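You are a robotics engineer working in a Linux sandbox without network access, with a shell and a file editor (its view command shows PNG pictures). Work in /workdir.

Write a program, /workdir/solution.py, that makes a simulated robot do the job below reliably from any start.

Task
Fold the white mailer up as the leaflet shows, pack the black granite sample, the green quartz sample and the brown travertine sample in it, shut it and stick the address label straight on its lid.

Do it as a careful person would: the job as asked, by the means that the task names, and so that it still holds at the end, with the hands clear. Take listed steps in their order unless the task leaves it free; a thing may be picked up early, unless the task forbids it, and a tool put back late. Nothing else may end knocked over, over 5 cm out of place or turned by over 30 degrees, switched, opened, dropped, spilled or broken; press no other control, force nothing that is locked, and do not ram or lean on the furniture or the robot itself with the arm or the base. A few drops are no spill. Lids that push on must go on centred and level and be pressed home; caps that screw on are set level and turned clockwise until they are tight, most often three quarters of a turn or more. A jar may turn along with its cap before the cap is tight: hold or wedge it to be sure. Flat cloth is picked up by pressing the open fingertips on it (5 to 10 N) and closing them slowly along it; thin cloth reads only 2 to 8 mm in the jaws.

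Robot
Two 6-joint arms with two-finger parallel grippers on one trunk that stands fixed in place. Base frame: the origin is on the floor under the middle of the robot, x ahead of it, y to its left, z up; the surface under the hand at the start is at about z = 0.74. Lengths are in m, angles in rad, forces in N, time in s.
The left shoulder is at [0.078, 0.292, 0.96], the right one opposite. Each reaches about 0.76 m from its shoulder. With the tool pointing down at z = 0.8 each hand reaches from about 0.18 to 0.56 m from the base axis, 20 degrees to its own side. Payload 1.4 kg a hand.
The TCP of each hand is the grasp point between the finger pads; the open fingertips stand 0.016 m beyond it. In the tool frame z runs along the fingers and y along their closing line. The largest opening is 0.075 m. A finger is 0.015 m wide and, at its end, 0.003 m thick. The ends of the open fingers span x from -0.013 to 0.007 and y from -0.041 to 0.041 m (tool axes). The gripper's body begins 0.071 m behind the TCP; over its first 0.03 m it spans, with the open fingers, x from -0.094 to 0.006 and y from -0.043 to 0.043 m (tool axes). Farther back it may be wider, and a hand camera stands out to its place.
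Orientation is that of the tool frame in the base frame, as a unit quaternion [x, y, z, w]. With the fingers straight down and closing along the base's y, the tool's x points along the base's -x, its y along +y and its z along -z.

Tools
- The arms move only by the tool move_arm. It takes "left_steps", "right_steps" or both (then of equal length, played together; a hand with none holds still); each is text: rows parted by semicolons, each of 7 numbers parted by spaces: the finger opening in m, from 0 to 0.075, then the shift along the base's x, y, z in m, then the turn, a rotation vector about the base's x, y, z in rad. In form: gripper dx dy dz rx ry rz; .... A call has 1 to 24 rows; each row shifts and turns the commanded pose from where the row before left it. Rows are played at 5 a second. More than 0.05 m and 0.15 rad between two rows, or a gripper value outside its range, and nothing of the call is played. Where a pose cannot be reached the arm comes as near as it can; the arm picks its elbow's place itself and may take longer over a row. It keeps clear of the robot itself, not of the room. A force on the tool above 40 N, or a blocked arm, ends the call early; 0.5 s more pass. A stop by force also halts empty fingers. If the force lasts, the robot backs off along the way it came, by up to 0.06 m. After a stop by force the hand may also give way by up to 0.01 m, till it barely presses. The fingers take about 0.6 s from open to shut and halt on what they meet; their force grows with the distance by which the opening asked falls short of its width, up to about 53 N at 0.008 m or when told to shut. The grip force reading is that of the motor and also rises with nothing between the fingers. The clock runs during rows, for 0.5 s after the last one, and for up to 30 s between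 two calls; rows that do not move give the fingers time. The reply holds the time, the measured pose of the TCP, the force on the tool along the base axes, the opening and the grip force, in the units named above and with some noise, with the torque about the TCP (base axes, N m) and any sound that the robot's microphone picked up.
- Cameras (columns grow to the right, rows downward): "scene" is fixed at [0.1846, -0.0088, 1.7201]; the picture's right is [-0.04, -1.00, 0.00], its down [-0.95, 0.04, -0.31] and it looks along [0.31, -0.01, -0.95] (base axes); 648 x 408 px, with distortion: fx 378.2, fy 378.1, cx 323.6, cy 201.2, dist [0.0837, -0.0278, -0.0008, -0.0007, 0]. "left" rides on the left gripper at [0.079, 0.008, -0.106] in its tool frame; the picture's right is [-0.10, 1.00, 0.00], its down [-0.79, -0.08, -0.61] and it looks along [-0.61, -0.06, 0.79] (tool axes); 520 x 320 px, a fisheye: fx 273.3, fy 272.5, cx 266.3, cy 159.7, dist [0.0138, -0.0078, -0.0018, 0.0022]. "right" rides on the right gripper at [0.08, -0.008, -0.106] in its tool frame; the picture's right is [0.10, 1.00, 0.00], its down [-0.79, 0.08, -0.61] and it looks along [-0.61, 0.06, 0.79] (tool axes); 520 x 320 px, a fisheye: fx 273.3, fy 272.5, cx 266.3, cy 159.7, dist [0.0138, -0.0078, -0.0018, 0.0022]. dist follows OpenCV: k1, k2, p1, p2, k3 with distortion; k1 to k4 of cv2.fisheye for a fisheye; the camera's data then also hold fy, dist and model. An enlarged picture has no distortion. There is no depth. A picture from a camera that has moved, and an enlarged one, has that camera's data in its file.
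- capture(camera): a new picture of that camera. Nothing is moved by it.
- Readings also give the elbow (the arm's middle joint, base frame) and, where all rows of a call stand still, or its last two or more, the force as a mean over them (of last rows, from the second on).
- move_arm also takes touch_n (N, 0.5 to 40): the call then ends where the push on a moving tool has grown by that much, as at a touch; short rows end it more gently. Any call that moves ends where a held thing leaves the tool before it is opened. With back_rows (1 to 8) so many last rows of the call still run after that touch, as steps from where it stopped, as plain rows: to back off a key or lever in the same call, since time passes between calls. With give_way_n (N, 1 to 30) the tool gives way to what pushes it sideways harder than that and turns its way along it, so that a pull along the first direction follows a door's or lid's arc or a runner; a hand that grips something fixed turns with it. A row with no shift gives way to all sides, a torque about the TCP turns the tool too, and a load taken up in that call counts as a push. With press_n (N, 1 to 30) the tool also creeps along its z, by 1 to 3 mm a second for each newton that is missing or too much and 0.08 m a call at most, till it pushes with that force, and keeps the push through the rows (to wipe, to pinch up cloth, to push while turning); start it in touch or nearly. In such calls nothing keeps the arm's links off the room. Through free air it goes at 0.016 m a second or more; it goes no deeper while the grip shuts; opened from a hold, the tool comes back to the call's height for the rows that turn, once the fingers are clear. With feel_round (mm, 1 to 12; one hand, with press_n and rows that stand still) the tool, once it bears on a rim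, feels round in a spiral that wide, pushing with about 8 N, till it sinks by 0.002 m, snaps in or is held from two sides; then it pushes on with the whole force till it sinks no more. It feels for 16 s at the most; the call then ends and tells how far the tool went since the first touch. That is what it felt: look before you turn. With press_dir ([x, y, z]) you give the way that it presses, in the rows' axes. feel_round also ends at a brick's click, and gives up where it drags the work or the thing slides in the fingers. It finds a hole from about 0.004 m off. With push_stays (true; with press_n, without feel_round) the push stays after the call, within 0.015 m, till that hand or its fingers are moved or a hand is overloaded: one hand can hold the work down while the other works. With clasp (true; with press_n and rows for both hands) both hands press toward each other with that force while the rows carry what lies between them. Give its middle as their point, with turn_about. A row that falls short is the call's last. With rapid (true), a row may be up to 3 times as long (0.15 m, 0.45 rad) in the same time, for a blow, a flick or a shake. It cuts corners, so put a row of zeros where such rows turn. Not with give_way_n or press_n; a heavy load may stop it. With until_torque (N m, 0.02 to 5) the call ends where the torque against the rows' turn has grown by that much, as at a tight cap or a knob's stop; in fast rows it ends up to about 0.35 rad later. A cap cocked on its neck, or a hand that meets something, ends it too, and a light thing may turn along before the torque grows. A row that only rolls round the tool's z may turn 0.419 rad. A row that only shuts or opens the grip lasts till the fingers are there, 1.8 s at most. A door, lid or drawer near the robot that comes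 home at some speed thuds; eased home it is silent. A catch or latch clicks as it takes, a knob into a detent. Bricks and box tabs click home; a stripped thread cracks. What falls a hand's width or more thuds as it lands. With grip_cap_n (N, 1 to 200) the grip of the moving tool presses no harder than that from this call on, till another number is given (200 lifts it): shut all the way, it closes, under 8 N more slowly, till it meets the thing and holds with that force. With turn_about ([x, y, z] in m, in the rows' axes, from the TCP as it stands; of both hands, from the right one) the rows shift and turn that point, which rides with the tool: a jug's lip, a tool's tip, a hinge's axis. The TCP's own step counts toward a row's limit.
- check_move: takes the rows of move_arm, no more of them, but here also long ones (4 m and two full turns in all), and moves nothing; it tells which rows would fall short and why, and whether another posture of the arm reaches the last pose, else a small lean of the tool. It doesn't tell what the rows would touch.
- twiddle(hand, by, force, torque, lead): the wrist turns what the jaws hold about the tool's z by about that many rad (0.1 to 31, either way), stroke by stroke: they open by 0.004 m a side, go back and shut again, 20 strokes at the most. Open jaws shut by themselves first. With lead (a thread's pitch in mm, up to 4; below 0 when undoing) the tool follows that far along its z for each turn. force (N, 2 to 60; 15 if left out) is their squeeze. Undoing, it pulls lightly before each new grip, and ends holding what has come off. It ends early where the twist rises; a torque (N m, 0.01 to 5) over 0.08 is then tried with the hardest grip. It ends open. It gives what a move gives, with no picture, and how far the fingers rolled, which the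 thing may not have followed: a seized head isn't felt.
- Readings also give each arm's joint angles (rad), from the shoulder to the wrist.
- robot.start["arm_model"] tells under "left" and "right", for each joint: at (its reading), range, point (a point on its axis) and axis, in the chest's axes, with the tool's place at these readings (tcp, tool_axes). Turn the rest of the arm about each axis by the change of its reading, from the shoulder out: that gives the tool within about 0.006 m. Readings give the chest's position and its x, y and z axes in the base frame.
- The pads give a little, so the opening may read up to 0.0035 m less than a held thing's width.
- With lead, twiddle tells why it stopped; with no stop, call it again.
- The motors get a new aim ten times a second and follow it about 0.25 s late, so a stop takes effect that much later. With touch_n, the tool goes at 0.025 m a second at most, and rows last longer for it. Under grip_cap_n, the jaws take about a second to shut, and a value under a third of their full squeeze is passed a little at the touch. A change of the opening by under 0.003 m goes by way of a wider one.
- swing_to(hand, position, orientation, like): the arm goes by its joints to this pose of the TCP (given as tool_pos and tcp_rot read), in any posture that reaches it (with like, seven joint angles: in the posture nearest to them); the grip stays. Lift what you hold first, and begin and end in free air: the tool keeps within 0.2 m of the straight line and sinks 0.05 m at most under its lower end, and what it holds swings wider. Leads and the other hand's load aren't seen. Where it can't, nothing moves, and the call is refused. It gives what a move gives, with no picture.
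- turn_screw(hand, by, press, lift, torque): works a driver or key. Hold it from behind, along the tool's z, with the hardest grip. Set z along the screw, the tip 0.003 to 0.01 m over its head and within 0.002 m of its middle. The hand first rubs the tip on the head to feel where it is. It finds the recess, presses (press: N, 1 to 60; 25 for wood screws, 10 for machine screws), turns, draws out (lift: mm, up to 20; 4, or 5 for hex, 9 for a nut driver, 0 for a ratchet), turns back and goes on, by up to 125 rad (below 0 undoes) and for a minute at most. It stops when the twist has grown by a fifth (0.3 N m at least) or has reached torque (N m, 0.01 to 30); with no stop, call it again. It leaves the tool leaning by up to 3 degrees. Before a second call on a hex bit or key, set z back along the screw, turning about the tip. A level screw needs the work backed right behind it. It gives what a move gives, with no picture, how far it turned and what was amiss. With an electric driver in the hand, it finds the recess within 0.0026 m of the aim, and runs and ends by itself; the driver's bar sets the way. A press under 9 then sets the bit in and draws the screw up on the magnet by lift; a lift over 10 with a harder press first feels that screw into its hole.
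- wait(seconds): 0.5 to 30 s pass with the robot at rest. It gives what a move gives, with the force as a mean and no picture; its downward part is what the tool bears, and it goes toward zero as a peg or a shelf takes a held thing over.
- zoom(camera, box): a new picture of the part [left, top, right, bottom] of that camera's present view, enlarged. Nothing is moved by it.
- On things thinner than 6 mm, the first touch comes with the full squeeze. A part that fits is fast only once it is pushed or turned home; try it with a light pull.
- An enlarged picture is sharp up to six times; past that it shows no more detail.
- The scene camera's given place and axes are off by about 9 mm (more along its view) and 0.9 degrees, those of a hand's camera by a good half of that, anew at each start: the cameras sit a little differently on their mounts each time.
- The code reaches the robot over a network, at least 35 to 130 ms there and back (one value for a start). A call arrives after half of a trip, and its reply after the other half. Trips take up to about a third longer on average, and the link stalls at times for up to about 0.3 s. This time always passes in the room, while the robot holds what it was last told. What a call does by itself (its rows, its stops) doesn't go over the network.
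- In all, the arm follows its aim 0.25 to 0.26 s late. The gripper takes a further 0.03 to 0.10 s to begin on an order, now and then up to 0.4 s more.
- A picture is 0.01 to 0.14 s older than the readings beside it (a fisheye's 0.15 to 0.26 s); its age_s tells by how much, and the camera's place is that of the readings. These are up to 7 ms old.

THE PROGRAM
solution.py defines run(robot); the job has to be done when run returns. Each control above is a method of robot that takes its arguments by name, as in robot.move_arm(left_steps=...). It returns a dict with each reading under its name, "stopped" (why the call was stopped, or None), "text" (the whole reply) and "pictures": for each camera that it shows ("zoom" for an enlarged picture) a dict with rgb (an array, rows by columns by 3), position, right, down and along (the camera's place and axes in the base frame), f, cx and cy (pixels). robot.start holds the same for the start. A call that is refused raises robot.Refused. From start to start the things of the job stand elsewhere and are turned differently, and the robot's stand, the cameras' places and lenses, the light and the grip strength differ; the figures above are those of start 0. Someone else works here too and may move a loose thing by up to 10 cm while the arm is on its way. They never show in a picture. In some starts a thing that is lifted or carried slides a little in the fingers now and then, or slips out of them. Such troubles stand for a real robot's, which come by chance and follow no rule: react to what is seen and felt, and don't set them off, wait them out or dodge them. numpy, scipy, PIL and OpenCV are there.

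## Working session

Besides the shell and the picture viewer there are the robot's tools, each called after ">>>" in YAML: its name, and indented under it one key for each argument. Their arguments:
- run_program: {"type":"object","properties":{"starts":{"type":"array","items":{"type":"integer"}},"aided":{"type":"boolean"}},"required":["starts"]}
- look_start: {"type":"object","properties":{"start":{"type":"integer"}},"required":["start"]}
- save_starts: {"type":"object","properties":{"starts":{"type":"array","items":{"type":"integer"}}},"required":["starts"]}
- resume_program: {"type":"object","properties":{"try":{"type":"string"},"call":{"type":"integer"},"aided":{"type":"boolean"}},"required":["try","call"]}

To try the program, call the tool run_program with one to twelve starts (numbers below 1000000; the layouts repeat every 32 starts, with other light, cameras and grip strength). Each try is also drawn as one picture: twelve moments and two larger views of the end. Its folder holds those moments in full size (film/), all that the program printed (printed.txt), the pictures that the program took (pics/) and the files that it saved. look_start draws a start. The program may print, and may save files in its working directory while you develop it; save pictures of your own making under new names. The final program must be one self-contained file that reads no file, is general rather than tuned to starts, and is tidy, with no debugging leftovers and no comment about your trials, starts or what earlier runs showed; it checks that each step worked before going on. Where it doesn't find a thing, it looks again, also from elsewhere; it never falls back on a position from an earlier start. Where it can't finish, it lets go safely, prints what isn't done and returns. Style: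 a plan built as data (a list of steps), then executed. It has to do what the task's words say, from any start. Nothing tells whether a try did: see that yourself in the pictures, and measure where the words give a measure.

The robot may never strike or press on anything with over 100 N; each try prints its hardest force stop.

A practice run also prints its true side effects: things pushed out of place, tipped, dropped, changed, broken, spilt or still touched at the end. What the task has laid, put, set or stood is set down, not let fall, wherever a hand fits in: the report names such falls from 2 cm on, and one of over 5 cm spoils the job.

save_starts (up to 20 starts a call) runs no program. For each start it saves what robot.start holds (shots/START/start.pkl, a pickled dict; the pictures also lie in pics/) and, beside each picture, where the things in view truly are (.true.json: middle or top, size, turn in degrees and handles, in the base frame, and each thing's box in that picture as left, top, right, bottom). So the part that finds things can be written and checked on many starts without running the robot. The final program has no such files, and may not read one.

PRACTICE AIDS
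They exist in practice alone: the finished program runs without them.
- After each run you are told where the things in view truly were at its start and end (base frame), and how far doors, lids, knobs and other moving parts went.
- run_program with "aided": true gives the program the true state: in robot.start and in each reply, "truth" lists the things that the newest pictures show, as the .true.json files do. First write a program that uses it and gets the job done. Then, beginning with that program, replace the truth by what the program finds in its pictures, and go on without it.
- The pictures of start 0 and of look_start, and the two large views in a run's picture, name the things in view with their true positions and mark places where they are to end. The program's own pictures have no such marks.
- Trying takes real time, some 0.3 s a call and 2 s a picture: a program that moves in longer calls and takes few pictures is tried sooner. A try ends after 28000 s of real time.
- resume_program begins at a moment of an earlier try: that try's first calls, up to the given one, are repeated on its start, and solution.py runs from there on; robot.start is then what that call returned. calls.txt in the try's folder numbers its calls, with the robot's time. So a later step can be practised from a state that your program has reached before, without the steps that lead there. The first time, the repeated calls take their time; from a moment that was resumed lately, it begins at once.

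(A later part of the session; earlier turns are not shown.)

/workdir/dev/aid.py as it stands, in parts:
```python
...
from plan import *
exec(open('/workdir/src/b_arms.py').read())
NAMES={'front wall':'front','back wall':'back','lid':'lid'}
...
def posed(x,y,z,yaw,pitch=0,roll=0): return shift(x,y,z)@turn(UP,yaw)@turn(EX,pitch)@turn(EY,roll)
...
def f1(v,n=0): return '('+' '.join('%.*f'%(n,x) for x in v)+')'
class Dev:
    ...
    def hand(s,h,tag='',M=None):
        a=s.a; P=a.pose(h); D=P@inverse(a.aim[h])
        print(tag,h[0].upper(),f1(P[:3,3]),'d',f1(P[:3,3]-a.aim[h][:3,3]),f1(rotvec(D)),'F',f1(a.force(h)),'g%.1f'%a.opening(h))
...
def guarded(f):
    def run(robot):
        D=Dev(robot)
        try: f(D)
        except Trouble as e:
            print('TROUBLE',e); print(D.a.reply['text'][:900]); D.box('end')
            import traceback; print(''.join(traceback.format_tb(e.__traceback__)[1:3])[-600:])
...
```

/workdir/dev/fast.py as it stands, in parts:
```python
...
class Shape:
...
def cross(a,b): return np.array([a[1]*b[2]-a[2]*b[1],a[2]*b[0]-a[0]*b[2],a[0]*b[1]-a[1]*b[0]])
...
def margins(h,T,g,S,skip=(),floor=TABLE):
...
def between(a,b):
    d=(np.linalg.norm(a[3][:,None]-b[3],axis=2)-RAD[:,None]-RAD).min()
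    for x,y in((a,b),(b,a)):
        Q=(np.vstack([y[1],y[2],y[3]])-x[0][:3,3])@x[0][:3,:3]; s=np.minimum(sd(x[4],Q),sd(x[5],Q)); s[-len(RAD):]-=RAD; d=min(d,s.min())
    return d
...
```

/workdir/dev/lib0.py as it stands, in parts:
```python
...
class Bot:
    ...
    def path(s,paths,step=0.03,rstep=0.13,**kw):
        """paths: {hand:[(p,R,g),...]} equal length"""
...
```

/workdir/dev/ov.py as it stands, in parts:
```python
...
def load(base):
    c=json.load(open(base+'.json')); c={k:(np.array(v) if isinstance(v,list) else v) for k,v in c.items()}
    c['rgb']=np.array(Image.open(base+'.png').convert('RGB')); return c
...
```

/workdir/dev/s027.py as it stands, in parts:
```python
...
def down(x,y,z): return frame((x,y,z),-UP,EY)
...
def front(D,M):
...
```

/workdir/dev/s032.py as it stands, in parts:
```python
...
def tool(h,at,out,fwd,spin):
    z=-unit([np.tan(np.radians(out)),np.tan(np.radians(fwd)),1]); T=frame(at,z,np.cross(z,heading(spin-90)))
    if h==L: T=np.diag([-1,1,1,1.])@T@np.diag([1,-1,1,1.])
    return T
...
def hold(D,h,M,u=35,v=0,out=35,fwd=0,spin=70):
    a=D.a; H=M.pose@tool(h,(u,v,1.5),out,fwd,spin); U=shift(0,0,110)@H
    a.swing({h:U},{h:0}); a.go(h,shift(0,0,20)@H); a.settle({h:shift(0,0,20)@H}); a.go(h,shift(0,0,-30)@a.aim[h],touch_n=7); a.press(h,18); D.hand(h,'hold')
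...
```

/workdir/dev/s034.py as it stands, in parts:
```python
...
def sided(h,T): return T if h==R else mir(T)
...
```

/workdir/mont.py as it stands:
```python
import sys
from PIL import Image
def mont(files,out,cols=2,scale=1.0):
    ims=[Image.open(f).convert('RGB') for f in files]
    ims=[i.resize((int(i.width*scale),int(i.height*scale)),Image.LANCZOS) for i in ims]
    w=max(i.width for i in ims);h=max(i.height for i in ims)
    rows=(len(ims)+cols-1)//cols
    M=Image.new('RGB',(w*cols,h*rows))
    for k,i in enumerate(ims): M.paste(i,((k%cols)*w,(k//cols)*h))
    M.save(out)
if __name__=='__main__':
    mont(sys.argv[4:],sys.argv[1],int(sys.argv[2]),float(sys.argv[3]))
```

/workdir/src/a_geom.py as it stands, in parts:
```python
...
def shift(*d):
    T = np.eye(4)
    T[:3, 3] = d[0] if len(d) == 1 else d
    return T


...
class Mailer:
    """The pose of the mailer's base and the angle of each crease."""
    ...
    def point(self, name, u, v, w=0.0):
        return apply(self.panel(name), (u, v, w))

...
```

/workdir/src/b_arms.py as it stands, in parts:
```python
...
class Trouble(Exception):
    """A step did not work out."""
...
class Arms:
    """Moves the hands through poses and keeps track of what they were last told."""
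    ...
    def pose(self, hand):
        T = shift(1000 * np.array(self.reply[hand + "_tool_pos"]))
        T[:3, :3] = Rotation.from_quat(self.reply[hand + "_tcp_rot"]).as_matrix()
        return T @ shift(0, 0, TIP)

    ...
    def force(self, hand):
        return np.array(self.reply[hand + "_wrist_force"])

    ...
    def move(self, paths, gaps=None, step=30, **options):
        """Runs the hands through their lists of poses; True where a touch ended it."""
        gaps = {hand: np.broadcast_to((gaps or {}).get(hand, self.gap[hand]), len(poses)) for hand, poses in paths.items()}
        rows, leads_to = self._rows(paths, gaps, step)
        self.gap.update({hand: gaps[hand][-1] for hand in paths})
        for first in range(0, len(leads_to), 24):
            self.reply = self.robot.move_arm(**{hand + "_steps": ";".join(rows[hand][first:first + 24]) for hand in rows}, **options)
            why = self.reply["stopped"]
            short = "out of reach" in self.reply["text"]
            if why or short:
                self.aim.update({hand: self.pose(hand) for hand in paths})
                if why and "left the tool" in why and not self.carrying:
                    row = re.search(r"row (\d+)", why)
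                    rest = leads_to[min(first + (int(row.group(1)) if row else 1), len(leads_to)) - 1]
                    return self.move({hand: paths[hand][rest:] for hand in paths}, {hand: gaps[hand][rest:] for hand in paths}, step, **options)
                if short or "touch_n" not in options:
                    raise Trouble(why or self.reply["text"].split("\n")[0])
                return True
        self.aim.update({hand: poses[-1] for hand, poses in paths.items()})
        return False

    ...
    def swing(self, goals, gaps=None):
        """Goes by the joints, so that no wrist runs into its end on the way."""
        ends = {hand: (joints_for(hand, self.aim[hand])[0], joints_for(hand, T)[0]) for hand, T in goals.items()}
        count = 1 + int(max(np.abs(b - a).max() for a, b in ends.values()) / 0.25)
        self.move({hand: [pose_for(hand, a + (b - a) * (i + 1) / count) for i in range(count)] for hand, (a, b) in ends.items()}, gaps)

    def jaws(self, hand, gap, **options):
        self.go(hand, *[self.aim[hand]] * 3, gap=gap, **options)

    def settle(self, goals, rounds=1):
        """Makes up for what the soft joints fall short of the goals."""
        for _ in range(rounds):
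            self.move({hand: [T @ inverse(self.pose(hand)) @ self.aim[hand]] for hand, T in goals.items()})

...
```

View /tmp/m.png

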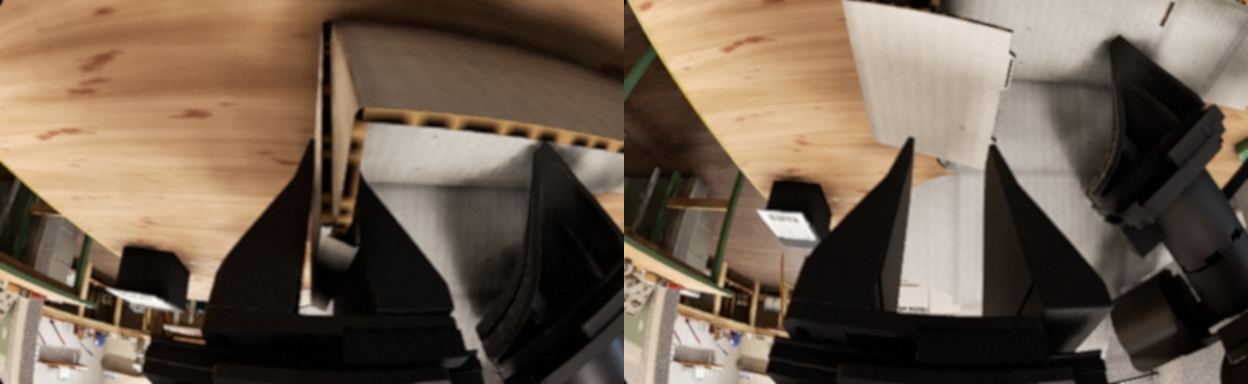

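```bash
cd /workdir; tail -11 runs/037_start12/calls.txt | tr '\n' ';'; python - <<'E'
import json
for t in json.load(open('shots/12/pics/000_scene.true.json')) if isinstance(json.load(open('shots/12/pics/000_scene.true.json')),list) else json.load(open('shots/12/pics/000_scene.true.json'))['things']:
    if 'top' in t['name'] or 'inner' in t['name']: print(t)
E
```

```text
114 256.2 s move_arm;115 257.4 s move_arm;116 258.8 s move_arm;117 259.6 s move_arm;118 261.1 s move_arm;119 262.4 s move_arm;120 262.4 s capture;121 263.9 s move_arm;122 265.3 s move_arm;123 265.4 s capture;124 265.5 s capture;{'name': 'white mailer left inner wall', 'centre': [0.342, 0.122, 0.741], 'handles': [[0.336, 0.15, 0.741]], 'moves': 'turns', 'axis': [0.97, 0.22, 0.0], 'pivot': [0.351, 0.086, 0.741], 'now': 0.0, 'shut_open': [90.0, 0.0], 'box': [241, 233, 273, 273]}
{'name': 'white mailer left wall top', 'centre': [0.351, 0.083, 0.741], 'moves': 'turns', 'axis': [0.97, 0.22, 0.0], 'pivot': [0.352, 0.079, 0.741], 'now': 0.0, 'shut_open': [90.0, 0.0], 'box': [272, 233, 275, 273]}
{'name': 'white mailer right wall top', 'centre': [0.424, -0.233, 0.741], 'moves': 'turns', 'axis': [-0.97, -0.22, 0.0], 'pivot': [0.423, -0.229, 0.741], 'now': 0.0, 'shut_open': [90.0, 0.0]}
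```

```bash
cd /workdir; cat > solution.py <<'E'
import sys; sys.path.insert(0,'/workdir/dev')
from s034 import *
@guarded
def run(D):
    a=D.a; D.T.M=M=Mailer(posed(388,-63,741.5,-89),{'front':72,'back':61,'right front ear':76,'right back ear':78,'right outer':50}); a.gap[L]=0; a.gap[R]=13; h=R
    def Q(v,hh,fwd): return M.pose@sided(h,tool(R,(80,v,hh),0,fwd,0))
    a.go(h,Q(-20,20,0),gap=13,step=10); D.box('upright'); D.hand(h)
    for hh in (14,10,7,4,1):
        a.go(h,Q(-20,hh,0),step=2); D.box('h %d'%hh); D.hand(h)
    a.jaws(h,6,grip_cap_n=25); D.box('squeeze'); D.hand(h); print(a.reply['text'][-200:])
    D.r.capture(camera=h)
    a.jaws(h,30); D.box('open'); a.go(h,shift(0,0,100)@a.aim[h]); D.box('done'); D.r.capture(camera=h); D.r.capture(camera='scene')
E
```

```text
(no output)
```

>>> resume_program:
  try: "037_start12"
  call: 115
  aided: true

```text
start 12: the program ran to its end; ended at 271 s after 12 calls; force stops 0; side effects: sample box is still touched; picture: runs/038_start12/film.png
truly, at the start (base frame, m): white mailer middle [0.388, -0.075, 0.741], turned -77.0 degrees; black granite sample middle [0.343, 0.238, 0.748], turned 100.0 degrees; white mailer inside top [0.392, -0.074, 0.743], turned -77.0 degrees; green quartz sample middle [0.49, 0.26, 0.748], turned -29.0 degrees; brown travertine sample middle [0.6, 0.201, 0.748], turned 55.0 degrees; address label middle [0.621, -0.328, 0.8], turned -96.0 degrees; white mailer front wall middle [0.299, -0.095, 0.741], turned to -0.0 degrees (shut 90.0, open 0.0); white mailer left inner wall middle [0.342, 0.122, 0.741], turned to 0.0 degrees (shut 90.0, open 0.0); white mailer left wall top middle [0.351, 0.083, 0.741], turned to 0.0 degrees (shut 90.0, open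 0.0); white mailer right front ear middle [0.323, -0.197, 0.741], turned to -0.0 degrees (shut 90.0, open 0.0); white mailer left front ear middle [0.277, 0.006, 0.741], turned to -0.0 degrees (shut 90.0, open 0.0); white mailer left outer wall middle [0.361, 0.043, 0.741], turned to -0.0 degrees (shut 90.0, open 0.0); white mailer right outer wall middle [0.415, -0.193, 0.741], turned to -0.0 degrees (shut 90.0, open 0.0); white mailer left back ear middle [0.452, 0.047, 0.741], turned to 0.0 degrees (shut 90.0, open 0.0); white mailer back wall middle [0.477, -0.054, 0.741], turned to -0.0 degrees (shut 90.0, open 0.0); white mailer right wall top middle [0.424, -0.233, 0.741], turned to 0.0 degrees (shut 90.0, open 0.0)
truly, at the end (base frame, m): white mailer middle [0.387, -0.066, 0.741], turned -90.0 degrees; black granite sample middle [0.343, 0.238, 0.748], turned 100.0 degrees; white mailer inside top [0.391, -0.066, 0.743], turned -90.0 degrees; green quartz sample middle [0.49, 0.26, 0.748], turned -29.0 degrees; brown travertine sample middle [0.6, 0.201, 0.748], turned 55.0 degrees; address label middle [0.621, -0.328, 0.8], turned -96.0 degrees; white mailer right inner wall middle [0.388, -0.157, 0.819], turned to 70.1 degrees (shut 90.0, open 0.0); white mailer right wall top middle [0.388, -0.193, 0.806], turned to 39.9 degrees (shut 90.0, open 0.0); white mailer left outer wall middle [0.386, 0.055, 0.742], turned to 0.0 degrees (shut 90.0, open 0.0); white mailer right front ear middle [0.342, -0.152, 0.784], turned to 76.2 degrees (shut 90.0, open 0.0); white mailer back wall middle [0.459, -0.066, 0.774], turned to 61.0 degrees (shut 90.0, open 0.0); white mailer left back ear middle [0.458, 0.038, 0.773], turned to -1.3 degrees (shut 90.0, open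 0.0); white mailer front wall middle [0.319, -0.067, 0.776], turned to 68.1 degrees (shut 90.0, open 0.0); white mailer right outer wall middle [0.388, -0.172, 0.772], turned to 54.2 degrees (shut 90.0, open 0.0); white mailer left front ear middle [0.318, 0.037, 0.775], turned to -1.2 degrees (shut 90.0, open 0.0); white mailer right back ear middle [0.439, -0.151, 0.784], turned to 78.3 degrees (shut 90.0, open 0.0)
truly, parts that move: white mailer front wall turns from 90 (shut) to 0 (open) degrees: -0 at the start, -0 to 68.7 on the way, 68.1 at the end; white mailer left inner wall turns from 90 (shut) to 0 (open) degrees: 0 at the start, 0 to 0 on the way, 0 at the end; white mailer left wall top turns from 90 (shut) to 0 (open) degrees: 0 at the start, 0 to 0.5 on the way, 0.4 at the end; white mailer right front ear turns from 90 (shut) to 0 (open) degrees: -0 at the start, -0 to 89.6 on the way, 76.2 at the end; white mailer left front ear turns from 90 (shut) to 0 (open) degrees: -0 at the start, -1.2 to -0 on the way, -1.2 at the end; white mailer left outer wall turns from 90 (shut) to 0 (open) degrees: -0 at the start, -0 to 0.1 on the way, 0 at the end; white mailer right outer wall turns from 90 (shut) to 0 (open) degrees: -0 at the start, -0 to 90 on the way, 54.2 at the end; white mailer left back ear turns from 90 (shut) to 0 (open) degrees: 0 at the start, -1.3 to 0 on the way, -1.3 at the end
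```

```bash
cd /workdir; R=$(ls -d runs/* | tail -1); cat $R/log.txt | cut -c1-200 | grep -v -e chest -e joint -e elbow| head -60; ls $R/pics | grep png; python mont.py /tmp/m.png 2 1.2 $R/pics/*_right.png
```

```text
   upright t=261 (387 -63 742) (-89 0 0) e1 back=61 front=68 LBE=-1 LFE=-1 RBE=78? RFE=90 RI=115 RO=90 RT=63
 R (375 -142 762) d (5 1 0) (0 -1 0) F (-0 1 1) g12.7
   h 14 t=262 (387 -63 742) (-89 0 0) e1 back=61 front=68 LBE=-1 LFE=-1 RBE=78? RFE=90 RI=116 RO=90 RT=62
 R (372 -143 757) d (2 1 1) (0 -1 0) F (1 2 2) g12.7
   h 10 t=263 (387 -64 742) (-89 0 0) e1 back=61 front=68 LBE=-1 LFE=-1 RBE=78? RFE=90 RI=117 RO=90 RT=62
 R (370 -142 753) d (1 1 1) (0 -0 0) F (-1 1 2) g12.7
   h 7 t=264 (387 -64 742) (-89 0 0) e0 back=61 front=68 LBE=-1 LFE=-1 RBE=78? RFE=90 RI=117 RO=90 RT=62
 R (370 -143 750) d (1 1 2) (0 -0 0) F (0 3 2) g12.7
   h 4 t=265 (387 -64 742) (-89 0 0) e0 back=61 front=68 LBE=-1 LFE=-1 RBE=78? RFE=90 RI=117 RO=90 RT=62
 R (370 -143 747) d (1 1 1) (0 -0 0) F (0 3 3) g12.7
   h 1 t=266 (387 -64 742) (-89 0 0) e0 back=61 front=68 LBE=-1 LFE=-1 RBE=78? RFE=90 RI=117 RO=90 RT=62
 R (370 -143 744) d (1 1 1) (0 -0 0) F (-1 3 2) g12.7
   squeeze t=267 (387 -65 742) (-90 -0 0) e1 back=61 front=68 LBE=-1 LFE=-1 RBE=78? RFE=90 RI=117 RO=90 RT=62
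 R (369 -145 743) d (-1 -1 0) (-0 -0 1) F (-2 2 3) g9.2
 -0.2219, 1.16]
   open t=269 (387 -65 742) (-90 -0 0) e1 back=61 front=68 LBE=-1 LFE=-1 RBE=78? RFE=89 RI=113 RO=90 RT=59
   done t=270 (387 -66 742) (-90 -0 0) e0 back=61 front=68 LBE=-1 LFE=-1 RBE=78? RFE=76 RI=70 RO=54 RT=40
160_right.png
164_right.png
165_scene.png
```

```bash
cd /workdir
cat > solution.py <<'E'
import sys; sys.path.insert(0,'/workdir/dev')
from s034 import *
@guarded
def run(D):
    a=D.a; D.T.M=M=Mailer(posed(388,-63,741.5,-89),{'front':72,'back':61,'right front ear':76,'right back ear':78,'right outer':50}); a.gap[L]=0; a.gap[R]=13; h=R
    def Q(v,hh,fwd): return M.pose@sided(h,tool(R,(80,v,hh),0,fwd,0))
    a.go(h,Q(25,26,-42),gap=11,step=10); D.box('tilt'); D.hand(h)
    for hh in (20,15,10,5,0,-5):
        a.go(h,Q(25,hh,-42),step=2); D.box('h %d'%hh); D.hand(h)
    a.jaws(h,6,grip_cap_n=25); D.box('squeeze'); D.hand(h)
    D.r.capture(camera=h)
    a.jaws(h,30); D.box('open'); a.go(h,shift(0,0,100)@a.aim[h]); D.box('done'); D.r.capture(camera=h); D.r.capture(camera='scene')
E
```

```text
(no output)
```

>>> resume_program:
  try: "037_start12"
  call: 115
  aided: true

```text
start 12: the program ran to its end; ended at 262 s after 3 calls; force stops 1, the hardest at 52 N; side effects: sample box is still touched; sample box right side is still touched; sample box right inner is still touched; sample box right roll is still touched; picture: runs/039_start12/film.png
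truly, at the start (base frame, m): white mailer middle [0.388, -0.075, 0.741], turned -77.0 degrees; black granite sample middle [0.343, 0.238, 0.748], turned 100.0 degrees; white mailer inside top [0.392, -0.074, 0.743], turned -77.0 degrees; green quartz sample middle [0.49, 0.26, 0.748], turned -29.0 degrees; brown travertine sample middle [0.6, 0.201, 0.748], turned 55.0 degrees; address label middle [0.621, -0.328, 0.8], turned -96.0 degrees; white mailer front wall middle [0.299, -0.095, 0.741], turned to -0.0 degrees (shut 90.0, open 0.0); white mailer left inner wall middle [0.342, 0.122, 0.741], turned to 0.0 degrees (shut 90.0, open 0.0); white mailer left wall top middle [0.351, 0.083, 0.741], turned to 0.0 degrees (shut 90.0, open 0.0); white mailer right front ear middle [0.323, -0.197, 0.741], turned to -0.0 degrees (shut 90.0, open 0.0); white mailer left front ear middle [0.277, 0.006, 0.741], turned to -0.0 degrees (shut 90.0, open 0.0); white mailer left outer wall middle [0.361, 0.043, 0.741], turned to -0.0 degrees (shut 90.0, open 0.0); white mailer right outer wall middle [0.415, -0.193, 0.741], turned to -0.0 degrees (shut 90.0, open 0.0); white mailer left back ear middle [0.452, 0.047, 0.741], turned to 0.0 degrees (shut 90.0, open 0.0); white mailer back wall middle [0.477, -0.054, 0.741], turned to -0.0 degrees (shut 90.0, open 0.0); white mailer right wall top middle [0.424, -0.233, 0.741], turned to 0.0 degrees (shut 90.0, open 0.0)
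truly, at the end (base frame, m): white mailer middle [0.39, -0.065, 0.741], turned -87.0 degrees; black granite sample middle [0.343, 0.238, 0.748], turned 100.0 degrees; white mailer inside top [0.394, -0.065, 0.743], turned -87.0 degrees; brown travertine sample middle [0.6, 0.201, 0.748], turned 55.0 degrees; address label middle [0.621, -0.328, 0.8], turned -96.0 degrees; white mailer right outer wall middle [0.394, -0.148, 0.779], turned to 89.6 degrees (shut 90.0, open 0.0); white mailer right inner wall middle [0.394, -0.141, 0.782], turned to 110.5 degrees (shut 90.0, open 0.0); white mailer right front ear middle [0.349, -0.147, 0.784], turned to 89.3 degrees (shut 90.0, open 0.0); white mailer right wall top middle [0.394, -0.145, 0.818], turned to 67.9 degrees (shut 90.0, open 0.0); white mailer left outer wall middle [0.384, 0.056, 0.742], turned to 0.1 degrees (shut 90.0, open 0.0); white mailer back wall middle [0.462, -0.061, 0.774], turned to 61.0 degrees (shut 90.0, open 0.0); white mailer front wall middle [0.322, -0.068, 0.776], turned to 68.1 degrees (shut 90.0, open 0.0); white mailer left back ear middle [0.456, 0.043, 0.773], turned to -1.3 degrees (shut 90.0, open 0.0); white mailer left front ear middle [0.317, 0.035, 0.775], turned to -1.2 degrees (shut 90.0, open 0.0); white mailer left wall top middle [0.381, 0.097, 0.742], turned to 0.5 degrees (shut 90.0, open 0.0); white mailer right lid wing middle [0.511, -0.159, 0.852], turned to -0.6 degrees (shut 90.0, open 0.0)
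truly, parts that move: white mailer front wall turns from 90 (shut) to 0 (open) degrees: -0 at the start, -0 to 68.7 on the way, 68.1 at the end; white mailer left inner wall turns from 90 (shut) to 0 (open) degrees: 0 at the start, 0 to 0 on the way, 0 at the end; white mailer left wall top turns from 90 (shut) to 0 (open) degrees: 0 at the start, 0 to 0.5 on the way, 0.5 at the end; white mailer right front ear turns from 90 (shut) to 0 (open) degrees: -0 at the start, -0 to 89.4 on the way, 89.3 at the end; white mailer left front ear turns from 90 (shut) to 0 (open) degrees: -0 at the start, -1.2 to -0 on the way, -1.2 at the end; white mailer left outer wall turns from 90 (shut) to 0 (open) degrees: -0 at the start, -0 to 0.1 on the way, 0.1 at the end; white mailer right outer wall turns from 90 (shut) to 0 (open) degrees: -0 at the start, -0 to 89.7 on the way, 89.6 at the end; white mailer left back ear turns from 90 (shut) to 0 (open) degrees: 0 at the start, -1.3 to 0 on the way, -1.3 at the end
```

```bash
cd /workdir; R=$(ls -d runs/* | tail -1); cat $R/log.txt | cut -c1-200 | grep -v -e chest -e joint -e elbow| head -60; ls $R/pics | grep png; python mont.py /tmp/m.png 2 1.2 $R/pics/*_right.png
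```

```text
   tilt t=260 (390 -65 742) (-87 -0 0) e0 back=61 front=68 LBE=-1 LFE=-1 RBE=78? RFE=89 RI=113 RO=90 RT=66
 R (400 -143 763) d (-15 -1 -4) (-0 4 1) F (-8 0 19) g11.6
   h 20 t=261 (390 -65 742) (-87 0 0) e1 back=61 front=68 LBE=-1 LFE=-1 RBE=78? RFE=89 RI=111 RO=90 RT=67
 R (399 -144 759) d (-15 -2 -2) (-0 4 1) F (-14 -2 33) g11.3
TROUBLE stopped in row 3 (right hand): the force on the tool passed its limit at 52 N (the readings are from after the stop); the commanded pose is now the measured one
time_s: 261.9
left_tool_pos: [0.3883, -0.0217, 0.7592]
left_tcp_rot: [0.476, 0.808, -0.335, 0.097]
left_wrist_force: [0.2, 1.2, 2.6]
left_torque: [0.01, 0.06, 0.03]
left_opening: 0.0
left_gripper_force: 41.4
right_tool_pos: [0.3895, -0.1427, 0.7756]
right_tcp_rot: [-0.027, 0.944, 0.007, 0.329]
right_wrist_force: [-8.2, -2.1, 19.4]
right_torque: [0.07, 0.64, 0.13]
right_opening: 0.0113
right_gripper_force: 6.2
stops so far: 1, the hardest at 52 N
stopped in row 3 (right hand): the force on the tool pass
   end t=262 (390 -65 742) (-87 0 0) e1 back=61 front=68 LBE=-1 LFE=-1 RBE=78? RFE=89 RI=110 RO=90 RT=68
  File "solution.py", line 9, in run
    a.go(h,Q(25,hh,-42),step=2); D.box('h %d'%hh); D.hand(h)
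    ~~~~^^^^^^^^^^^^^^^^^^^^^^^
  File "<string>", line 105, in go
ls: cannot access 'runs/039_start12/pics': No such file or directory
Traceback (most recent call last):
  File "/workdir/mont.py", line 12, in <module>
    mont(sys.argv[4:],sys.argv[1],int(sys.argv[2]),float(sys.argv[3]))
    ~~~~^^^^^^^^^^^^^^^^^^^^^^^^^^^^^^^^^^^^^^^^^^^^^^^^^^^^^^^^^^^^^^
  File "/workdir/mont.py", line 4, in mont
    ims=[Image.open(f).convert('RGB') for f in files]
         ~~~~~~~~~~^^^
FileNotFoundError: [Errno 2] No such file or directory: 'runs/039_start12/pics/*_right.png'
```

```bash
cd /workdir
for r in 028 029; do echo == $r; cat runs/${r}_start12/solution.py | tail -12 | cut -c1-260; cat runs/${r}_start12/log.txt | cut -c1-150 | head -30; done
```

```text
== 028
import sys; sys.path.insert(0,'/workdir/dev')
from s027 import *
def run(robot):
    D=Dev(robot); a=D.a; D.T.M=Mailer(posed(436,-30,946,-77,55,24)); a.gap[L]=0; a.gap[R]=0
    M=D.M(); D.box('start'); a.aim[R]=shift(0,0,10)@a.aim[R]
    def GR(ang): return shift(0,0,10)@M.bent({'front':ang}).grip('front',56,-94,90,-1)
    def to(ang,tag):
        now=D.M().angles['front']; n=int(abs(ang-now)/15)+1
        a.go(R,*[GR(now+(ang-now)*(i+1)/n) for i in range(n)],step=20); D.box(tag+' %d'%ang); D.hand(R)
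    for peak in (132,146,160):
        if peak>132: a.jaws(R,0)
        to(peak,'peak'); to(peak-35,'back'); a.jaws(R,75); D.box('open'); to(peak-50,'free'); robot.wait(seconds=3); D.box('later')
   start t=50 (436 -30 946) (-77 55 24) e0 back=-1 front=132 LI=-5 LT=-4 RT=1
   peak 132 t=51 (433 -31 945) (-77 55 23) e1 back=-1 front=133 LFE=-2 LI=-5 LO=2 LT=-4 RT=1
 R (436 -95 928) d (5 1 -9) (-0 -2 2) F (-0 -0 1) g2.2
   back 97 t=53 (433 -30 941) (-78 54 25) e1 back=-1? front=98 LFE=-2 LI=-6 LO=2 LT=-5 RT=1
 R (415 -103 917) d (2 2 -7) (-1 -1 2) F (2 0 -0) g2.2
   open t=55 (446 -17 933) (-78 56 35) e0 back=-1 front=68 LFE=-2 LI=-8 LO=-4 LT=-7 RT=1
   free 82 t=56 (446 -17 933) (-78 56 35) e0 back=-1? front=68 LFE=-2 LI=-8 LO=-4 LT=-7 RI=1 RT=1
 R (406 -104 905) d (-2 2 -10) (2 1 0) F (-0 -1 3) g74.8
   later t=56 (446 -17 933) (-78 56 35) e0 back=-1? front=68 LFE=-2 LI=-8 LO=-4 LT=-7 RI=1 RT=1
== 029
def run(robot):
    D=Dev(robot); a=D.a; D.T.M=Mailer(posed(436,-30,946,-77,55,24)); a.gap[L]=0; a.gap[R]=0
    M=D.M(); D.box('start'); a.aim[R]=shift(0,0,10)@a.aim[R]; st=[132]
    def GR(ang): return shift(0,0,10)@M.bent({'front':ang}).grip('front',56,-94,90,-1)
    def to(ang,tag):
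        now=st[0]; n=int(abs(ang-now)/15)+1; st[0]=ang
        a.go(R,*[GR(now+(ang-now)*(i+1)/n) for i in range(n)],step=20); D.box(tag+' %d'%ang)
    for peak,hold in ((132,10),(146,0),(158,0),(170,0)):
        if hold==0: a.jaws(R,0)
        to(peak,'peak'); D.hand(R)
        if hold: robot.wait(seconds=hold)
        to(peak*.53+5,'back'); a.jaws(R,75); D.box('open')
   start t=50 (436 -30 946) (-77 55 24) e0 back=-1 front=132 LI=-5 LT=-4 RT=1
   peak 132 t=51 (433 -31 945) (-77 55 23) e1 back=-1 front=133 LFE=-2 LI=-5 LO=2 LT=-4 RT=1
 R (436 -95 928) d (5 1 -9) (-0 -2 2) F (-0 -0 1) g2.2
   back 74 t=65 (433 -30 940) (-79 55 27) e1 back=-1? front=77 LFE=-2 LI=-6 LO=1 LT=-5 RI=1 RT=1
   open t=66 (445 -17 932) (-79 55 35) e1 back=-1? front=77 LFE=-2 LI=-8 LO=-4 LT=-8 RI=1 RT=1
   peak 146 t=71 (437 -21 924) (-80 51 33) e1 back=-1 front=139 LFE=-4 LI=-8 LT=-7 RFE=-3 RI=1? RO=-2 RT=1
 R (443 -84 929) d (4 7 -9) (1 -1 2) F (-6 1 -1) g3.5
   back 82 t=75 (444 -17 926) (-83 55 36) e1 back=-1? front=87 LFE=-1 LI=-9 LO=1 LT=-8 RFE=-1 RI=1? RO=-2 RT=1
   open t=77 (444 -17 926) (-83 55 38) e1 back=-1? front=79 LFE=-1 LI=-7 LO=-3 LT=-7 RFE=-1 RI=1? RO=-2 RT=1
```

```bash
cd /workdir
cat > dev/fit.py <<'E'
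import sys; sys.path.insert(0,'/workdir/dev')
from s034 import *
def ftool(h,at,out,fwd,spin):
    z=-np.array([np.tan(np.radians(out)),np.tan(np.radians(fwd)),1]); z/=np.linalg.norm(z); a=np.radians(spin-90); y=cross(z,(np.cos(a),np.sin(a),0)); y/=np.linalg.norm(y)
    T=np.eye(4); T[:3,0]=cross(y,z); T[:3,1]=y; T[:3,2]=z; T[:3,3]=at
    if h==L: T[0]*=-1; T[:,1]*=-1
    return T
def fit(h,B,states,keys,x0,other=None,g=0,iters=40,fw=4,pen=None,skip=(),show=True,s0=15):
    """states: list of (t, angles, tip (mirrored coords)); keys: t of keyframes"""
    S=[Shape(B,A) for _,A,_ in states]; O=None if other is None else margins(OTHER[h],other[0],other[1],None)[1]
    def ev(x):
        x=np.reshape(x,(-1,3)); res=[]
        for (t,A,tip),s in zip(states,S):
            p=[np.interp(t,keys,c) for c in x.T]; m,b=margins(h,B@ftool(h,tip,*p),g,s,skip); m['fing']*=fw
            if O is not None: m['other']=between(b,O)
            res.append(m)
        return res
    def f(x):
        v=np.array([list(m.values()) for m in ev(x)]); d=np.diff(np.reshape(x,(-1,3)),axis=0)
        return np.log(np.exp(-np.clip(v,-100,100)/5).sum())*5+0.0005*(d**2).sum()+(pen(np.reshape(x,(-1,3))) if pen else 0)
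    v,x=cma(f,np.ravel(x0),[s0]*np.size(x0),iters,16); print('score %.1f'%-v,np.round(x.reshape(-1,3)).astype(int).tolist())
    if show:
        for (t,_,_),m in zip(states,ev(x)): print('  ',t,' '.join('%s %.0f'%kv for kv in m.items()))
    return x.reshape(-1,3)
E
cat > /tmp/f1.py <<'E'
import sys; sys.path.insert(0,'/workdir/dev')
from fit import *
B=posed(388,-59,741.5,-89); H=B@tool(L,(147,0,1.5),40,0,80)
print(margins(L,H,0,Shape(B,{'back':140,'front':40}),('left outer','left top','left inner'))[0],margins(L,H,0,Shape(B,{'back':87,'front':140}),('left outer','left top','left inner'))[0])
def st(n,j,th,A,u): A={**A,n:th}; return (th,A,Mailer(np.eye(4),A).point(n,u,j*118,-12))
fit(R,B,[st('back',1,t,{'front':40},50) for t in (50,70,90,110,130,150)],(50,100,150),[(55,25,0),(45,10,0),(20,0,0)],(H,0))
fit(R,B,[st('front',-1,t,{'back':87},-20) for t in (30,50,70,90,110,130,150)],(30,90,150),[(30,-60,0),(20,-35,0),(10,-15,0)],(H,0))
E
time python /tmp/f1.py
```

```text
{'joint': np.float64(43.38971824139764), 'floor': np.float64(27.724591208819106), 'chest': np.float64(169.17706885097073), 'body': np.float64(17.2945769065717), 'fing': np.float64(10.94226076898121)} {'joint': np.float64(43.38971824139764), 'floor': np.float64(27.724591208819106), 'chest': np.float64(169.17706885097073), 'body': np.float64(1.6958393468109563), 'fing': np.float64(9.875683439554699)}
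score -11.0 [[62, 20, 3], [48, 14, -1], [40, 16, -5]]
   50 joint -1 floor 30 chest 248 body -8 fing -1 other 144
   70 joint 10 floor 51 chest 232 body 5 fing -1 other 143
   90 joint 22 floor 64 chest 210 body 13 fing 18 other 138
   110 joint 32 floor 69 chest 187 body 13 fing 18 other 136
   130 joint 35 floor 62 chest 168 body 28 fing 22 other 136
   150 joint 38 floor 49 chest 153 body 31 fing 29 other 130
score -6.0 [[28, 7, 52], [2, -29, 39], [8, -45, -6]]
   30 joint 52 floor 65 chest 47 body 33 fing 3 other 47
   50 joint 52 floor 99 chest 34 body 34 fing -0 other 31
   70 joint 54 floor 118 chest 25 body 43 fing 5 other 16
   90 joint 56 floor 111 chest 19 body 50 fing 21 other 13
   110 joint 53 floor 110 chest 22 body 37 fing 27 other 25
   130 joint 48 floor 85 chest 30 body 40 fing 37 other 24
   150 joint 42 floor 55 chest 41 body 35 fing 35 other 47
real	0m11.184s
user	0m10.664s
sys	0m0.245s
```

```bash
cd /workdir; cat > dev/s040.py <<'E'
import sys; sys.path.insert(0,'/workdir/dev')
from s034 import *
WALL={'back':(1,55,(50,100,150),((62,20,3),(48,14,-1),(25,10,0))),'front':(-1,0,(30,90,150),((28,0,52),(12,-29,30),(10,-25,0)))}
def wall(D,n,w0,force=20,wait=8):
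    a=D.a; M=D.M(); j,u,keys,ori=WALL[n]
    def P(ang,w=-5): return M.pose@tool(R,Mailer(np.eye(4),{n:ang}).point(n,u,j*118,w),*[np.interp(ang,keys,c) for c in zip(*ori)])
    S=P(w0,-20); U=S@shift(0,0,-110); a.swing({R:shift(0,0,30)@U},{R:0}); a.go(R,S); a.settle({R:S}); D.hand(R,'at wall'); D.box()
    for angs in ((w0,w0+15),(100,),(115,128)):
        a.go(R,*[P(x) for x in angs],step=12); D.box(n+str(angs)); D.hand(R)
    for x in (138,146,154,162,170):
        a.go(R,P(x),step=4); D.box(n+str(x)); D.hand(R)
        if a.force(R)[2]>force: break
    D.r.wait(seconds=wait); D.box('held')
    a.go(R,*[P(x) for x in (135,115,95,80)],step=15); a.go(R,P(75,-20)); a.go(R,a.aim[R]@shift(0,0,-110)); D.box('rest')
E
cat > solution.py <<'E'
import sys; sys.path.insert(0,'/workdir/dev')
from s040 import *
@guarded
def run(D):
    a=D.a; D.T.M=Mailer(posed(388,-59,741.5,-89),{'front':74,'back':61}); a.gap[L]=0; M=D.M(); D.box()
    a.go(L,shift(0,0,100)@a.aim[L]); hold(D,L,M,150,0,45,0,80)
    wall(D,'back',61); wall(D,'front',74); D.r.capture(camera='scene')
E
```

```text
(no output)
```

>>> resume_program:
  try: "032_start12"
  call: 61
  aided: true

```text
start 12: the program ran to its end; ended at 168 s after 7 calls; force stops 0; side effects: sample box left side is still touched; sample granite is still touched; picture: runs/040_start12/film.png
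truly, at the start (base frame, m): white mailer middle [0.388, -0.075, 0.741], turned -77.0 degrees; black granite sample middle [0.343, 0.238, 0.748], turned 100.0 degrees; white mailer inside top [0.392, -0.074, 0.743], turned -77.0 degrees; green quartz sample middle [0.49, 0.26, 0.748], turned -29.0 degrees; brown travertine sample middle [0.6, 0.201, 0.748], turned 55.0 degrees; address label middle [0.621, -0.328, 0.8], turned -96.0 degrees; white mailer front wall middle [0.299, -0.095, 0.741], turned to -0.0 degrees (shut 90.0, open 0.0); white mailer left inner wall middle [0.342, 0.122, 0.741], turned to 0.0 degrees (shut 90.0, open 0.0); white mailer left wall top middle [0.351, 0.083, 0.741], turned to 0.0 degrees (shut 90.0, open 0.0); white mailer right front ear middle [0.323, -0.197, 0.741], turned to -0.0 degrees (shut 90.0, open 0.0); white mailer left front ear middle [0.277, 0.006, 0.741], turned to -0.0 degrees (shut 90.0, open 0.0); white mailer left outer wall middle [0.361, 0.043, 0.741], turned to -0.0 degrees (shut 90.0, open 0.0); white mailer right outer wall middle [0.415, -0.193, 0.741], turned to -0.0 degrees (shut 90.0, open 0.0); white mailer left back ear middle [0.452, 0.047, 0.741], turned to 0.0 degrees (shut 90.0, open 0.0); white mailer back wall middle [0.477, -0.054, 0.741], turned to -0.0 degrees (shut 90.0, open 0.0); white mailer right wall top middle [0.424, -0.233, 0.741], turned to 0.0 degrees (shut 90.0, open 0.0)
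truly, at the end (base frame, m): white mailer middle [0.388, -0.058, 0.741], turned -89.0 degrees; black granite sample middle [0.343, 0.238, 0.748], turned 100.0 degrees; white mailer inside top [0.392, -0.057, 0.743], turned -89.0 degrees; green quartz sample middle [0.49, 0.26, 0.748], turned -29.0 degrees; brown travertine sample middle [0.6, 0.201, 0.748], turned 55.0 degrees; address label middle [0.621, -0.328, 0.8], turned -96.0 degrees; white mailer left wall top middle [0.386, 0.104, 0.741], turned to 0.6 degrees (shut 90.0, open 0.0); white mailer left outer wall middle [0.387, 0.063, 0.741], turned to -0.0 degrees (shut 90.0, open 0.0); white mailer left inner wall middle [0.385, 0.144, 0.742], turned to 0.7 degrees (shut 90.0, open 0.0); white mailer left back ear middle [0.459, 0.048, 0.773], turned to -1.5 degrees (shut 90.0, open 0.0); white mailer left front ear middle [0.324, 0.045, 0.776], turned to -1.3 degrees (shut 90.0, open 0.0); white mailer left lid wing middle [0.503, 0.044, 0.852], turned to -0.0 degrees (shut 90.0, open 0.0); white mailer back wall middle [0.461, -0.056, 0.774], turned to 60.3 degrees (shut 90.0, open 0.0); white mailer front wall middle [0.326, -0.059, 0.778], turned to 76.6 degrees (shut 90.0, open 0.0); white mailer lid middle [0.505, -0.056, 0.852], turned to 0.3 degrees (shut 90.0, open 0.0); white mailer right lid wing middle [0.506, -0.156, 0.852], turned to 1.3 degrees (shut 90.0, open 0.0)
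truly, parts that move: white mailer front wall turns from 90 (shut) to 0 (open) degrees: -0 at the start, -0 to 76.6 on the way, 76.6 at the end; white mailer left inner wall turns from 90 (shut) to 0 (open) degrees: 0 at the start, 0 to 0.7 on the way, 0.7 at the end; white mailer left wall top turns from 90 (shut) to 0 (open) degrees: 0 at the start, 0 to 0.6 on the way, 0.6 at the end; white mailer right front ear turns from 90 (shut) to 0 (open) degrees: -0 at the start, -0 to -0 on the way, 0 at the end; white mailer left front ear turns from 90 (shut) to 0 (open) degrees: -0 at the start, -1.3 to -0 on the way, -1.3 at the end; white mailer left outer wall turns from 90 (shut) to 0 (open) degrees: -0 at the start, -0 to -0 on the way, -0 at the end; white mailer right outer wall turns from 90 (shut) to 0 (open) degrees: -0 at the start, -0 to -0 on the way, -0 at the end; white mailer left back ear turns from 90 (shut) to 0 (open) degrees: 0 at the start, -1.5 to 0 on the way, -1.5 at the end
```

```bash
cd /workdir; R=$(ls -d runs/* | tail -1); cat $R/log.txt | cut -c1-200 | grep -v -e chest -e joint -e elbow -e _rot -e torque| head -70
```

```text
    t=156 (389 -57 742) (-89 0 -0) e1 back=60 front=77 LBE=-2 LFE=-1
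hold L (393 77 745) d (0 0 0) (-0 -0 0) F (-2 0 21) g0.0
TROUBLE time_s: 167.6
time_s: 167.6
left_tool_pos: [0.393, 0.0896, 0.7552]
left_wrist_force: [-0.1, 1.0, 18.0]
left_still pressing with: 18
left_opening: 0.0
left_gripper_force: 41.9
right_tool_pos: [0.3876, -0.3234, 0.9682]
right_wrist_force: [-2.0, 0.6, -0.6]
right_opening: 0.0
right_gripper_force: 40.8
   end t=168 (389 -58 742) (-89 0 -0) e1 back=60 front=77 LBE=-2 LFE=-1 RW=1
  File "solution.py", line 7, in run
    wall(D,'back',61); wall(D,'front',74); D.r.capture(camera='scene')
    ~~~~^^^^^^^^^^^^^
  File "/workdir/dev/s040.py", line 7, in wall
    S=P(w0,-20); U=S@shift(0,0,-110); a.swing({R:shift(0,0,30)@U},{R:0}); a.go(R,S); a.settle({R:S}); D.hand(R,'at wall'); D.box()
                                      ~~~~~~~^^^^^^^^^^^^^^^^^^^^^^^^^^^
```

```bash
cd /workdir; python - <<'E'
s=open('src/b_arms.py').read()
s=s.replace('''raise Trouble(why or self.reply["text"].split("\\n")[0])''','''raise Trouble(why or "a pose is out of reach")''')
open('src/b_arms.py','w').write(s)
s=open('dev/aid.py').read()
s=s.replace("print(D.a.reply['text'][:900])","print(*[l[:300] for l in D.a.reply['text'].split('\\n') if 'reach' in l or 'joint angles' in l],sep='\\n'); D.hand(L); D.hand(R)")
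open('dev/aid.py','w').write(s)
E
cat > /tmp/f1.py <<'E'
import sys; sys.path.insert(0,'/workdir/dev')
from fit import *
from s040 import WALL
M=Mailer(posed(388,-59,741.5,-89),{'back':61,'front':77}); Sh=Shape(M.pose,M.angles)
tip=Mailer(np.eye(4),M.angles).point('back',55,118,-20)
for o in ((59,19,2),(59,10,2),(62,5,-15),(65,0,-20),(55,0,-20),(55,10,-20),(68,0,0)):
  S=M.pose@tool(R,tip,*o)
  for T in (S,S@shift(0,0,-110),shift(0,0,30)@S@shift(0,0,-110)):
    m,b=margins(R,T,0,Sh); print(o,f1(b[-1]),' '.join('%s %.0f'%kv for kv in m.items()))
E
python /tmp/f1.py
```

```text
(59, 19, 2) (5 81 34 78 59 -10) joint 0 floor 38 chest 248 body 5 fing -1
(59, 19, 2) (-5 86 14 108 55 -28) joint -20 floor 93 chest 268 body 58 fing 9
(59, 19, 2) (-5 83 14 111 55 -28) joint -23 floor 123 chest 268 body 79 fing 8
(59, 10, 2) (4 70 56 59 59 -3) joint 13 floor 42 chest 236 body -2 fing 1
(59, 10, 2) (-6 85 14 102 57 -23) joint -14 floor 99 chest 248 body 59 fing 8
(59, 10, 2) (-6 81 14 105 57 -23) joint -17 floor 129 chest 248 body 80 fing 12
(62, 5, -15) (3 68 64 49 62 7) joint 18 floor 29 chest 229 body -5 fing -0
(62, 5, -15) (-8 75 39 88 60 -15) joint 0 floor 81 chest 235 body 64 fing 14
(62, 5, -15) (-8 73 36 92 60 -15) joint -4 floor 111 chest 235 body 81 fing 16
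(65, 0, -20) (2 66 70 41 65 12) joint 15 floor 24 chest 223 body -8 fing -1
(65, 0, -20) (-9 71 48 81 63 -15) joint 7 floor 71 chest 225 body 67 fing 20
(65, 0, -20) (-9 69 47 86 63 -15) joint 2 floor 101 chest 225 body 79 fing 20
(55, 0, -20) (4 62 71 42 55 17) joint 25 floor 36 chest 223 body -10 fing -1
(55, 0, -20) (-7 62 57 72 54 -1) joint 14 floor 99 chest 225 body 64 fing 8
(55, 0, -20) (-7 59 54 77 54 -1) joint 11 floor 129 chest 225 body 81 fing 20
(55, 10, -20) (4 70 55 60 55 10) joint 12 floor 31 chest 236 body -2 fing -1
(55, 10, -20) (-6 84 14 101 53 -7) joint -13 floor 93 chest 248 body 62 fing 7
(55, 10, -20) (-6 80 14 104 53 -7) joint -16 floor 123 chest 248 body 80 fing 11
(68, 0, 0) (2 66 70 40 68 4) joint 12 floor 32 chest 225 body -10 fing -2
(68, 0, 0) (-10 75 44 86 66 -27) joint 2 floor 73 chest 227 body 57 fing 24
(68, 0, 0) (-10 72 43 90 66 -27) joint -2 floor 103 chest 227 body 80 fing 20
```

```bash
cd /workdir; cat > /tmp/f1.py <<'E'
import sys; sys.path.insert(0,'/workdir/dev')
from fit import *
B=posed(388,-59,741.5,-89); H=B@tool(L,(147,0,1.5),30,0,80)
def st(n,j,th,A,u,r=114,w=-12,t=None): A={**A,n:th}; return (t or th,A,Mailer(np.eye(4),A).point(n,u,j*r,w))
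S=[st('back',1,55,{'front':40},165,114,-25,20)]+[st('back',1,t,{'front':40},u) for t,u in ((55,92),(70,92),(90,85),(110,65),(130,60),(150,60))]
fit(R,B,S,(20,55,100,150),[(50,0,0),(60,0,0),(45,10,0),(20,0,0)],(H,0),iters=60)
E
python /tmp/f1.py
```

```text
score -1.7 [[55, -7, -10], [73, 9, -11], [63, 22, -18], [43, 18, -16]]
   20 joint 20 floor 36 chest 222 body 44 fing 109 other 177
   55 joint 8 floor 15 chest 226 body 9 fing 12 other 151
   70 joint 12 floor 26 chest 218 body 5 fing 14 other 150
   90 joint 17 floor 34 chest 206 body 17 fing 17 other 144
   110 joint 22 floor 37 chest 191 body 22 fing 18 other 121
   130 joint 30 floor 38 chest 174 body 26 fing 23 other 106
   150 joint 35 floor 34 chest 158 body 34 fing 31 other 93
```

```bash
cd /workdir; cat > dev/s040.py <<'E'
import sys; sys.path.insert(0,'/workdir/dev')
from s034 import *
WALL={'back':(1,(55,75,110,150),((92,73,9,-11),(92,69,14,-14),(65,59,20,-18),(60,35,10,-16))),'front':(-1,(30,90,150),((0,28,0,52),(0,12,-29,30),(0,10,-25,0)))}
def wall(D,n,w0,force=20,wait=8):
    a=D.a; M=D.M(); j,keys,ori=WALL[n]
    def P(ang,w=-5):
        u,*o=[np.interp(ang,keys,c) for c in zip(*ori)]
        return M.pose@tool(R,Mailer(np.eye(4),{n:ang}).point(n,u,j*116,w),*o)
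    S=P(w0,-20); U=M.pose@tool(R,Mailer(np.eye(4),{n:w0}).point(n,170,114,-25),55,-7,-10) if j>0 else shift(0,0,60)@S
    a.swing({R:shift(0,0,30)@U},{R:0}); a.go(R,U,S); a.settle({R:S}); D.hand(R,'at wall'); D.box()
    for angs in ((w0,w0+15),(100,),(115,128)):
        a.go(R,*[P(x) for x in angs],step=12); D.box(n+str(angs)); D.hand(R)
    for x in (138,146,154,162,170):
        a.go(R,P(x),step=4); D.box(n+str(x)); D.hand(R)
        if a.force(R)[2]>force: break
    D.r.wait(seconds=wait); D.box('held')
    a.go(R,*[P(x) for x in (135,115,95,80)],step=15); a.go(R,P(75,-20)); a.go(R,U,shift(0,0,60)@U); D.box('rest')
E
sed -i 's/150,0,45,0,80/148,0,28,0,80/' solution.py
```

```text
(no output)
```

>>> resume_program:
  try: "032_start12"
  call: 61
  aided: true

```text
start 12: the program ran to its end; ended at 202 s after 23 calls; force stops 0; side effects: sample box lid is still touched; sample box left side is still touched; picture: runs/041_start12/film.png
truly, at the start (base frame, m): white mailer middle [0.388, -0.075, 0.741], turned -77.0 degrees; black granite sample middle [0.343, 0.238, 0.748], turned 100.0 degrees; white mailer inside top [0.392, -0.074, 0.743], turned -77.0 degrees; green quartz sample middle [0.49, 0.26, 0.748], turned -29.0 degrees; brown travertine sample middle [0.6, 0.201, 0.748], turned 55.0 degrees; address label middle [0.621, -0.328, 0.8], turned -96.0 degrees; white mailer front wall middle [0.299, -0.095, 0.741], turned to -0.0 degrees (shut 90.0, open 0.0); white mailer left inner wall middle [0.342, 0.122, 0.741], turned to 0.0 degrees (shut 90.0, open 0.0); white mailer left wall top middle [0.351, 0.083, 0.741], turned to 0.0 degrees (shut 90.0, open 0.0); white mailer right front ear middle [0.323, -0.197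, 0.741], turned to -0.0 degrees (shut 90.0, open 0.0); white mailer left front ear middle [0.277, 0.006, 0.741], turned to -0.0 degrees (shut 90.0, open 0.0); white mailer left outer wall middle [0.361, 0.043, 0.741], turned to -0.0 degrees (shut 90.0, open 0.0); white mailer right outer wall middle [0.415, -0.193, 0.741], turned to -0.0 degrees (shut 90.0, open 0.0); white mailer left back ear middle [0.452, 0.047, 0.741], turned to 0.0 degrees (shut 90.0, open 0.0); white mailer back wall middle [0.477, -0.054, 0.741], turned to -0.0 degrees (shut 90.0, open 0.0); white mailer right wall top middle [0.424, -0.233, 0.741], turned to 0.0 degrees (shut 90.0, open 0.0)
truly, at the end (base frame, m): white mailer middle [0.314, -0.049, 0.742], turned -116.0 degrees; black granite sample middle [0.343, 0.238, 0.748], turned 100.0 degrees; white mailer inside top [0.318, -0.05, 0.743], turned -116.0 degrees; green quartz sample middle [0.49, 0.26, 0.748], turned -29.0 degrees; brown travertine sample middle [0.6, 0.201, 0.748], turned 55.0 degrees; address label middle [0.621, -0.329, 0.8], turned -96.0 degrees; white mailer left wall top middle [0.386, 0.097, 0.741], turned to 2.0 degrees (shut 90.0, open 0.0); white mailer left outer wall middle [0.368, 0.06, 0.741], turned to -0.1 degrees (shut 90.0, open 0.0); white mailer lid middle [0.272, -0.028, 0.817], turned to 18.3 degrees (shut 90.0, open 0.0); white mailer left inner wall middle [0.404, 0.133, 0.743], turned to 0.7 degrees (shut 90.0, open 0.0); white mailer left back ear middle [0.386, 0.032, 0.767], turned to -1.7 degrees (shut 90.0, open 0.0); white mailer tuck flap middle [0.203, 0.006, 0.854], turned to 0.5 degrees (shut 90.0, open 0.0); white mailer front wall middle [0.258, -0.021, 0.778], turned to 76.4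 degrees (shut 90.0, open 0.0); white mailer right lid wing middle [0.229, -0.118, 0.816], turned to 0.1 degrees (shut 90.0, open 0.0); white mailer left front ear middle [0.304, 0.072, 0.776], turned to -1.2 degrees (shut 90.0, open 0.0); white mailer right front ear middle [0.212, -0.114, 0.777], turned to 0.0 degrees (shut 90.0, open 0.0)
truly, parts that move: white mailer front wall turns from 90 (shut) to 0 (open) degrees: -0 at the start, -0 to 76.6 on the way, 76.4 at the end; white mailer left inner wall turns from 90 (shut) to 0 (open) degrees: 0 at the start, 0 to 0.7 on the way, 0.7 at the end; white mailer left wall top turns from 90 (shut) to 0 (open) degrees: 0 at the start, 0 to 2.6 on the way, 2 at the end; white mailer right front ear turns from 90 (shut) to 0 (open) degrees: -0 at the start, -0 to -0 on the way, 0 at the end; white mailer left front ear turns from 90 (shut) to 0 (open) degrees: -0 at the start, -1.3 to -0 on the way, -1.2 at the end; white mailer left outer wall turns from 90 (shut) to 0 (open) degrees: -0 at the start, -2.7 to -0 on the way, -0.1 at the end; white mailer right outer wall turns from 90 (shut) to 0 (open) degrees: -0 at the start, -0 to 0.9 on the way, 0.9 at the end; white mailer left back ear turns from 90 (shut) to 0 (open) degrees: 0 at the start, -1.7 to 0 on the way, -1.7 at the end
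```

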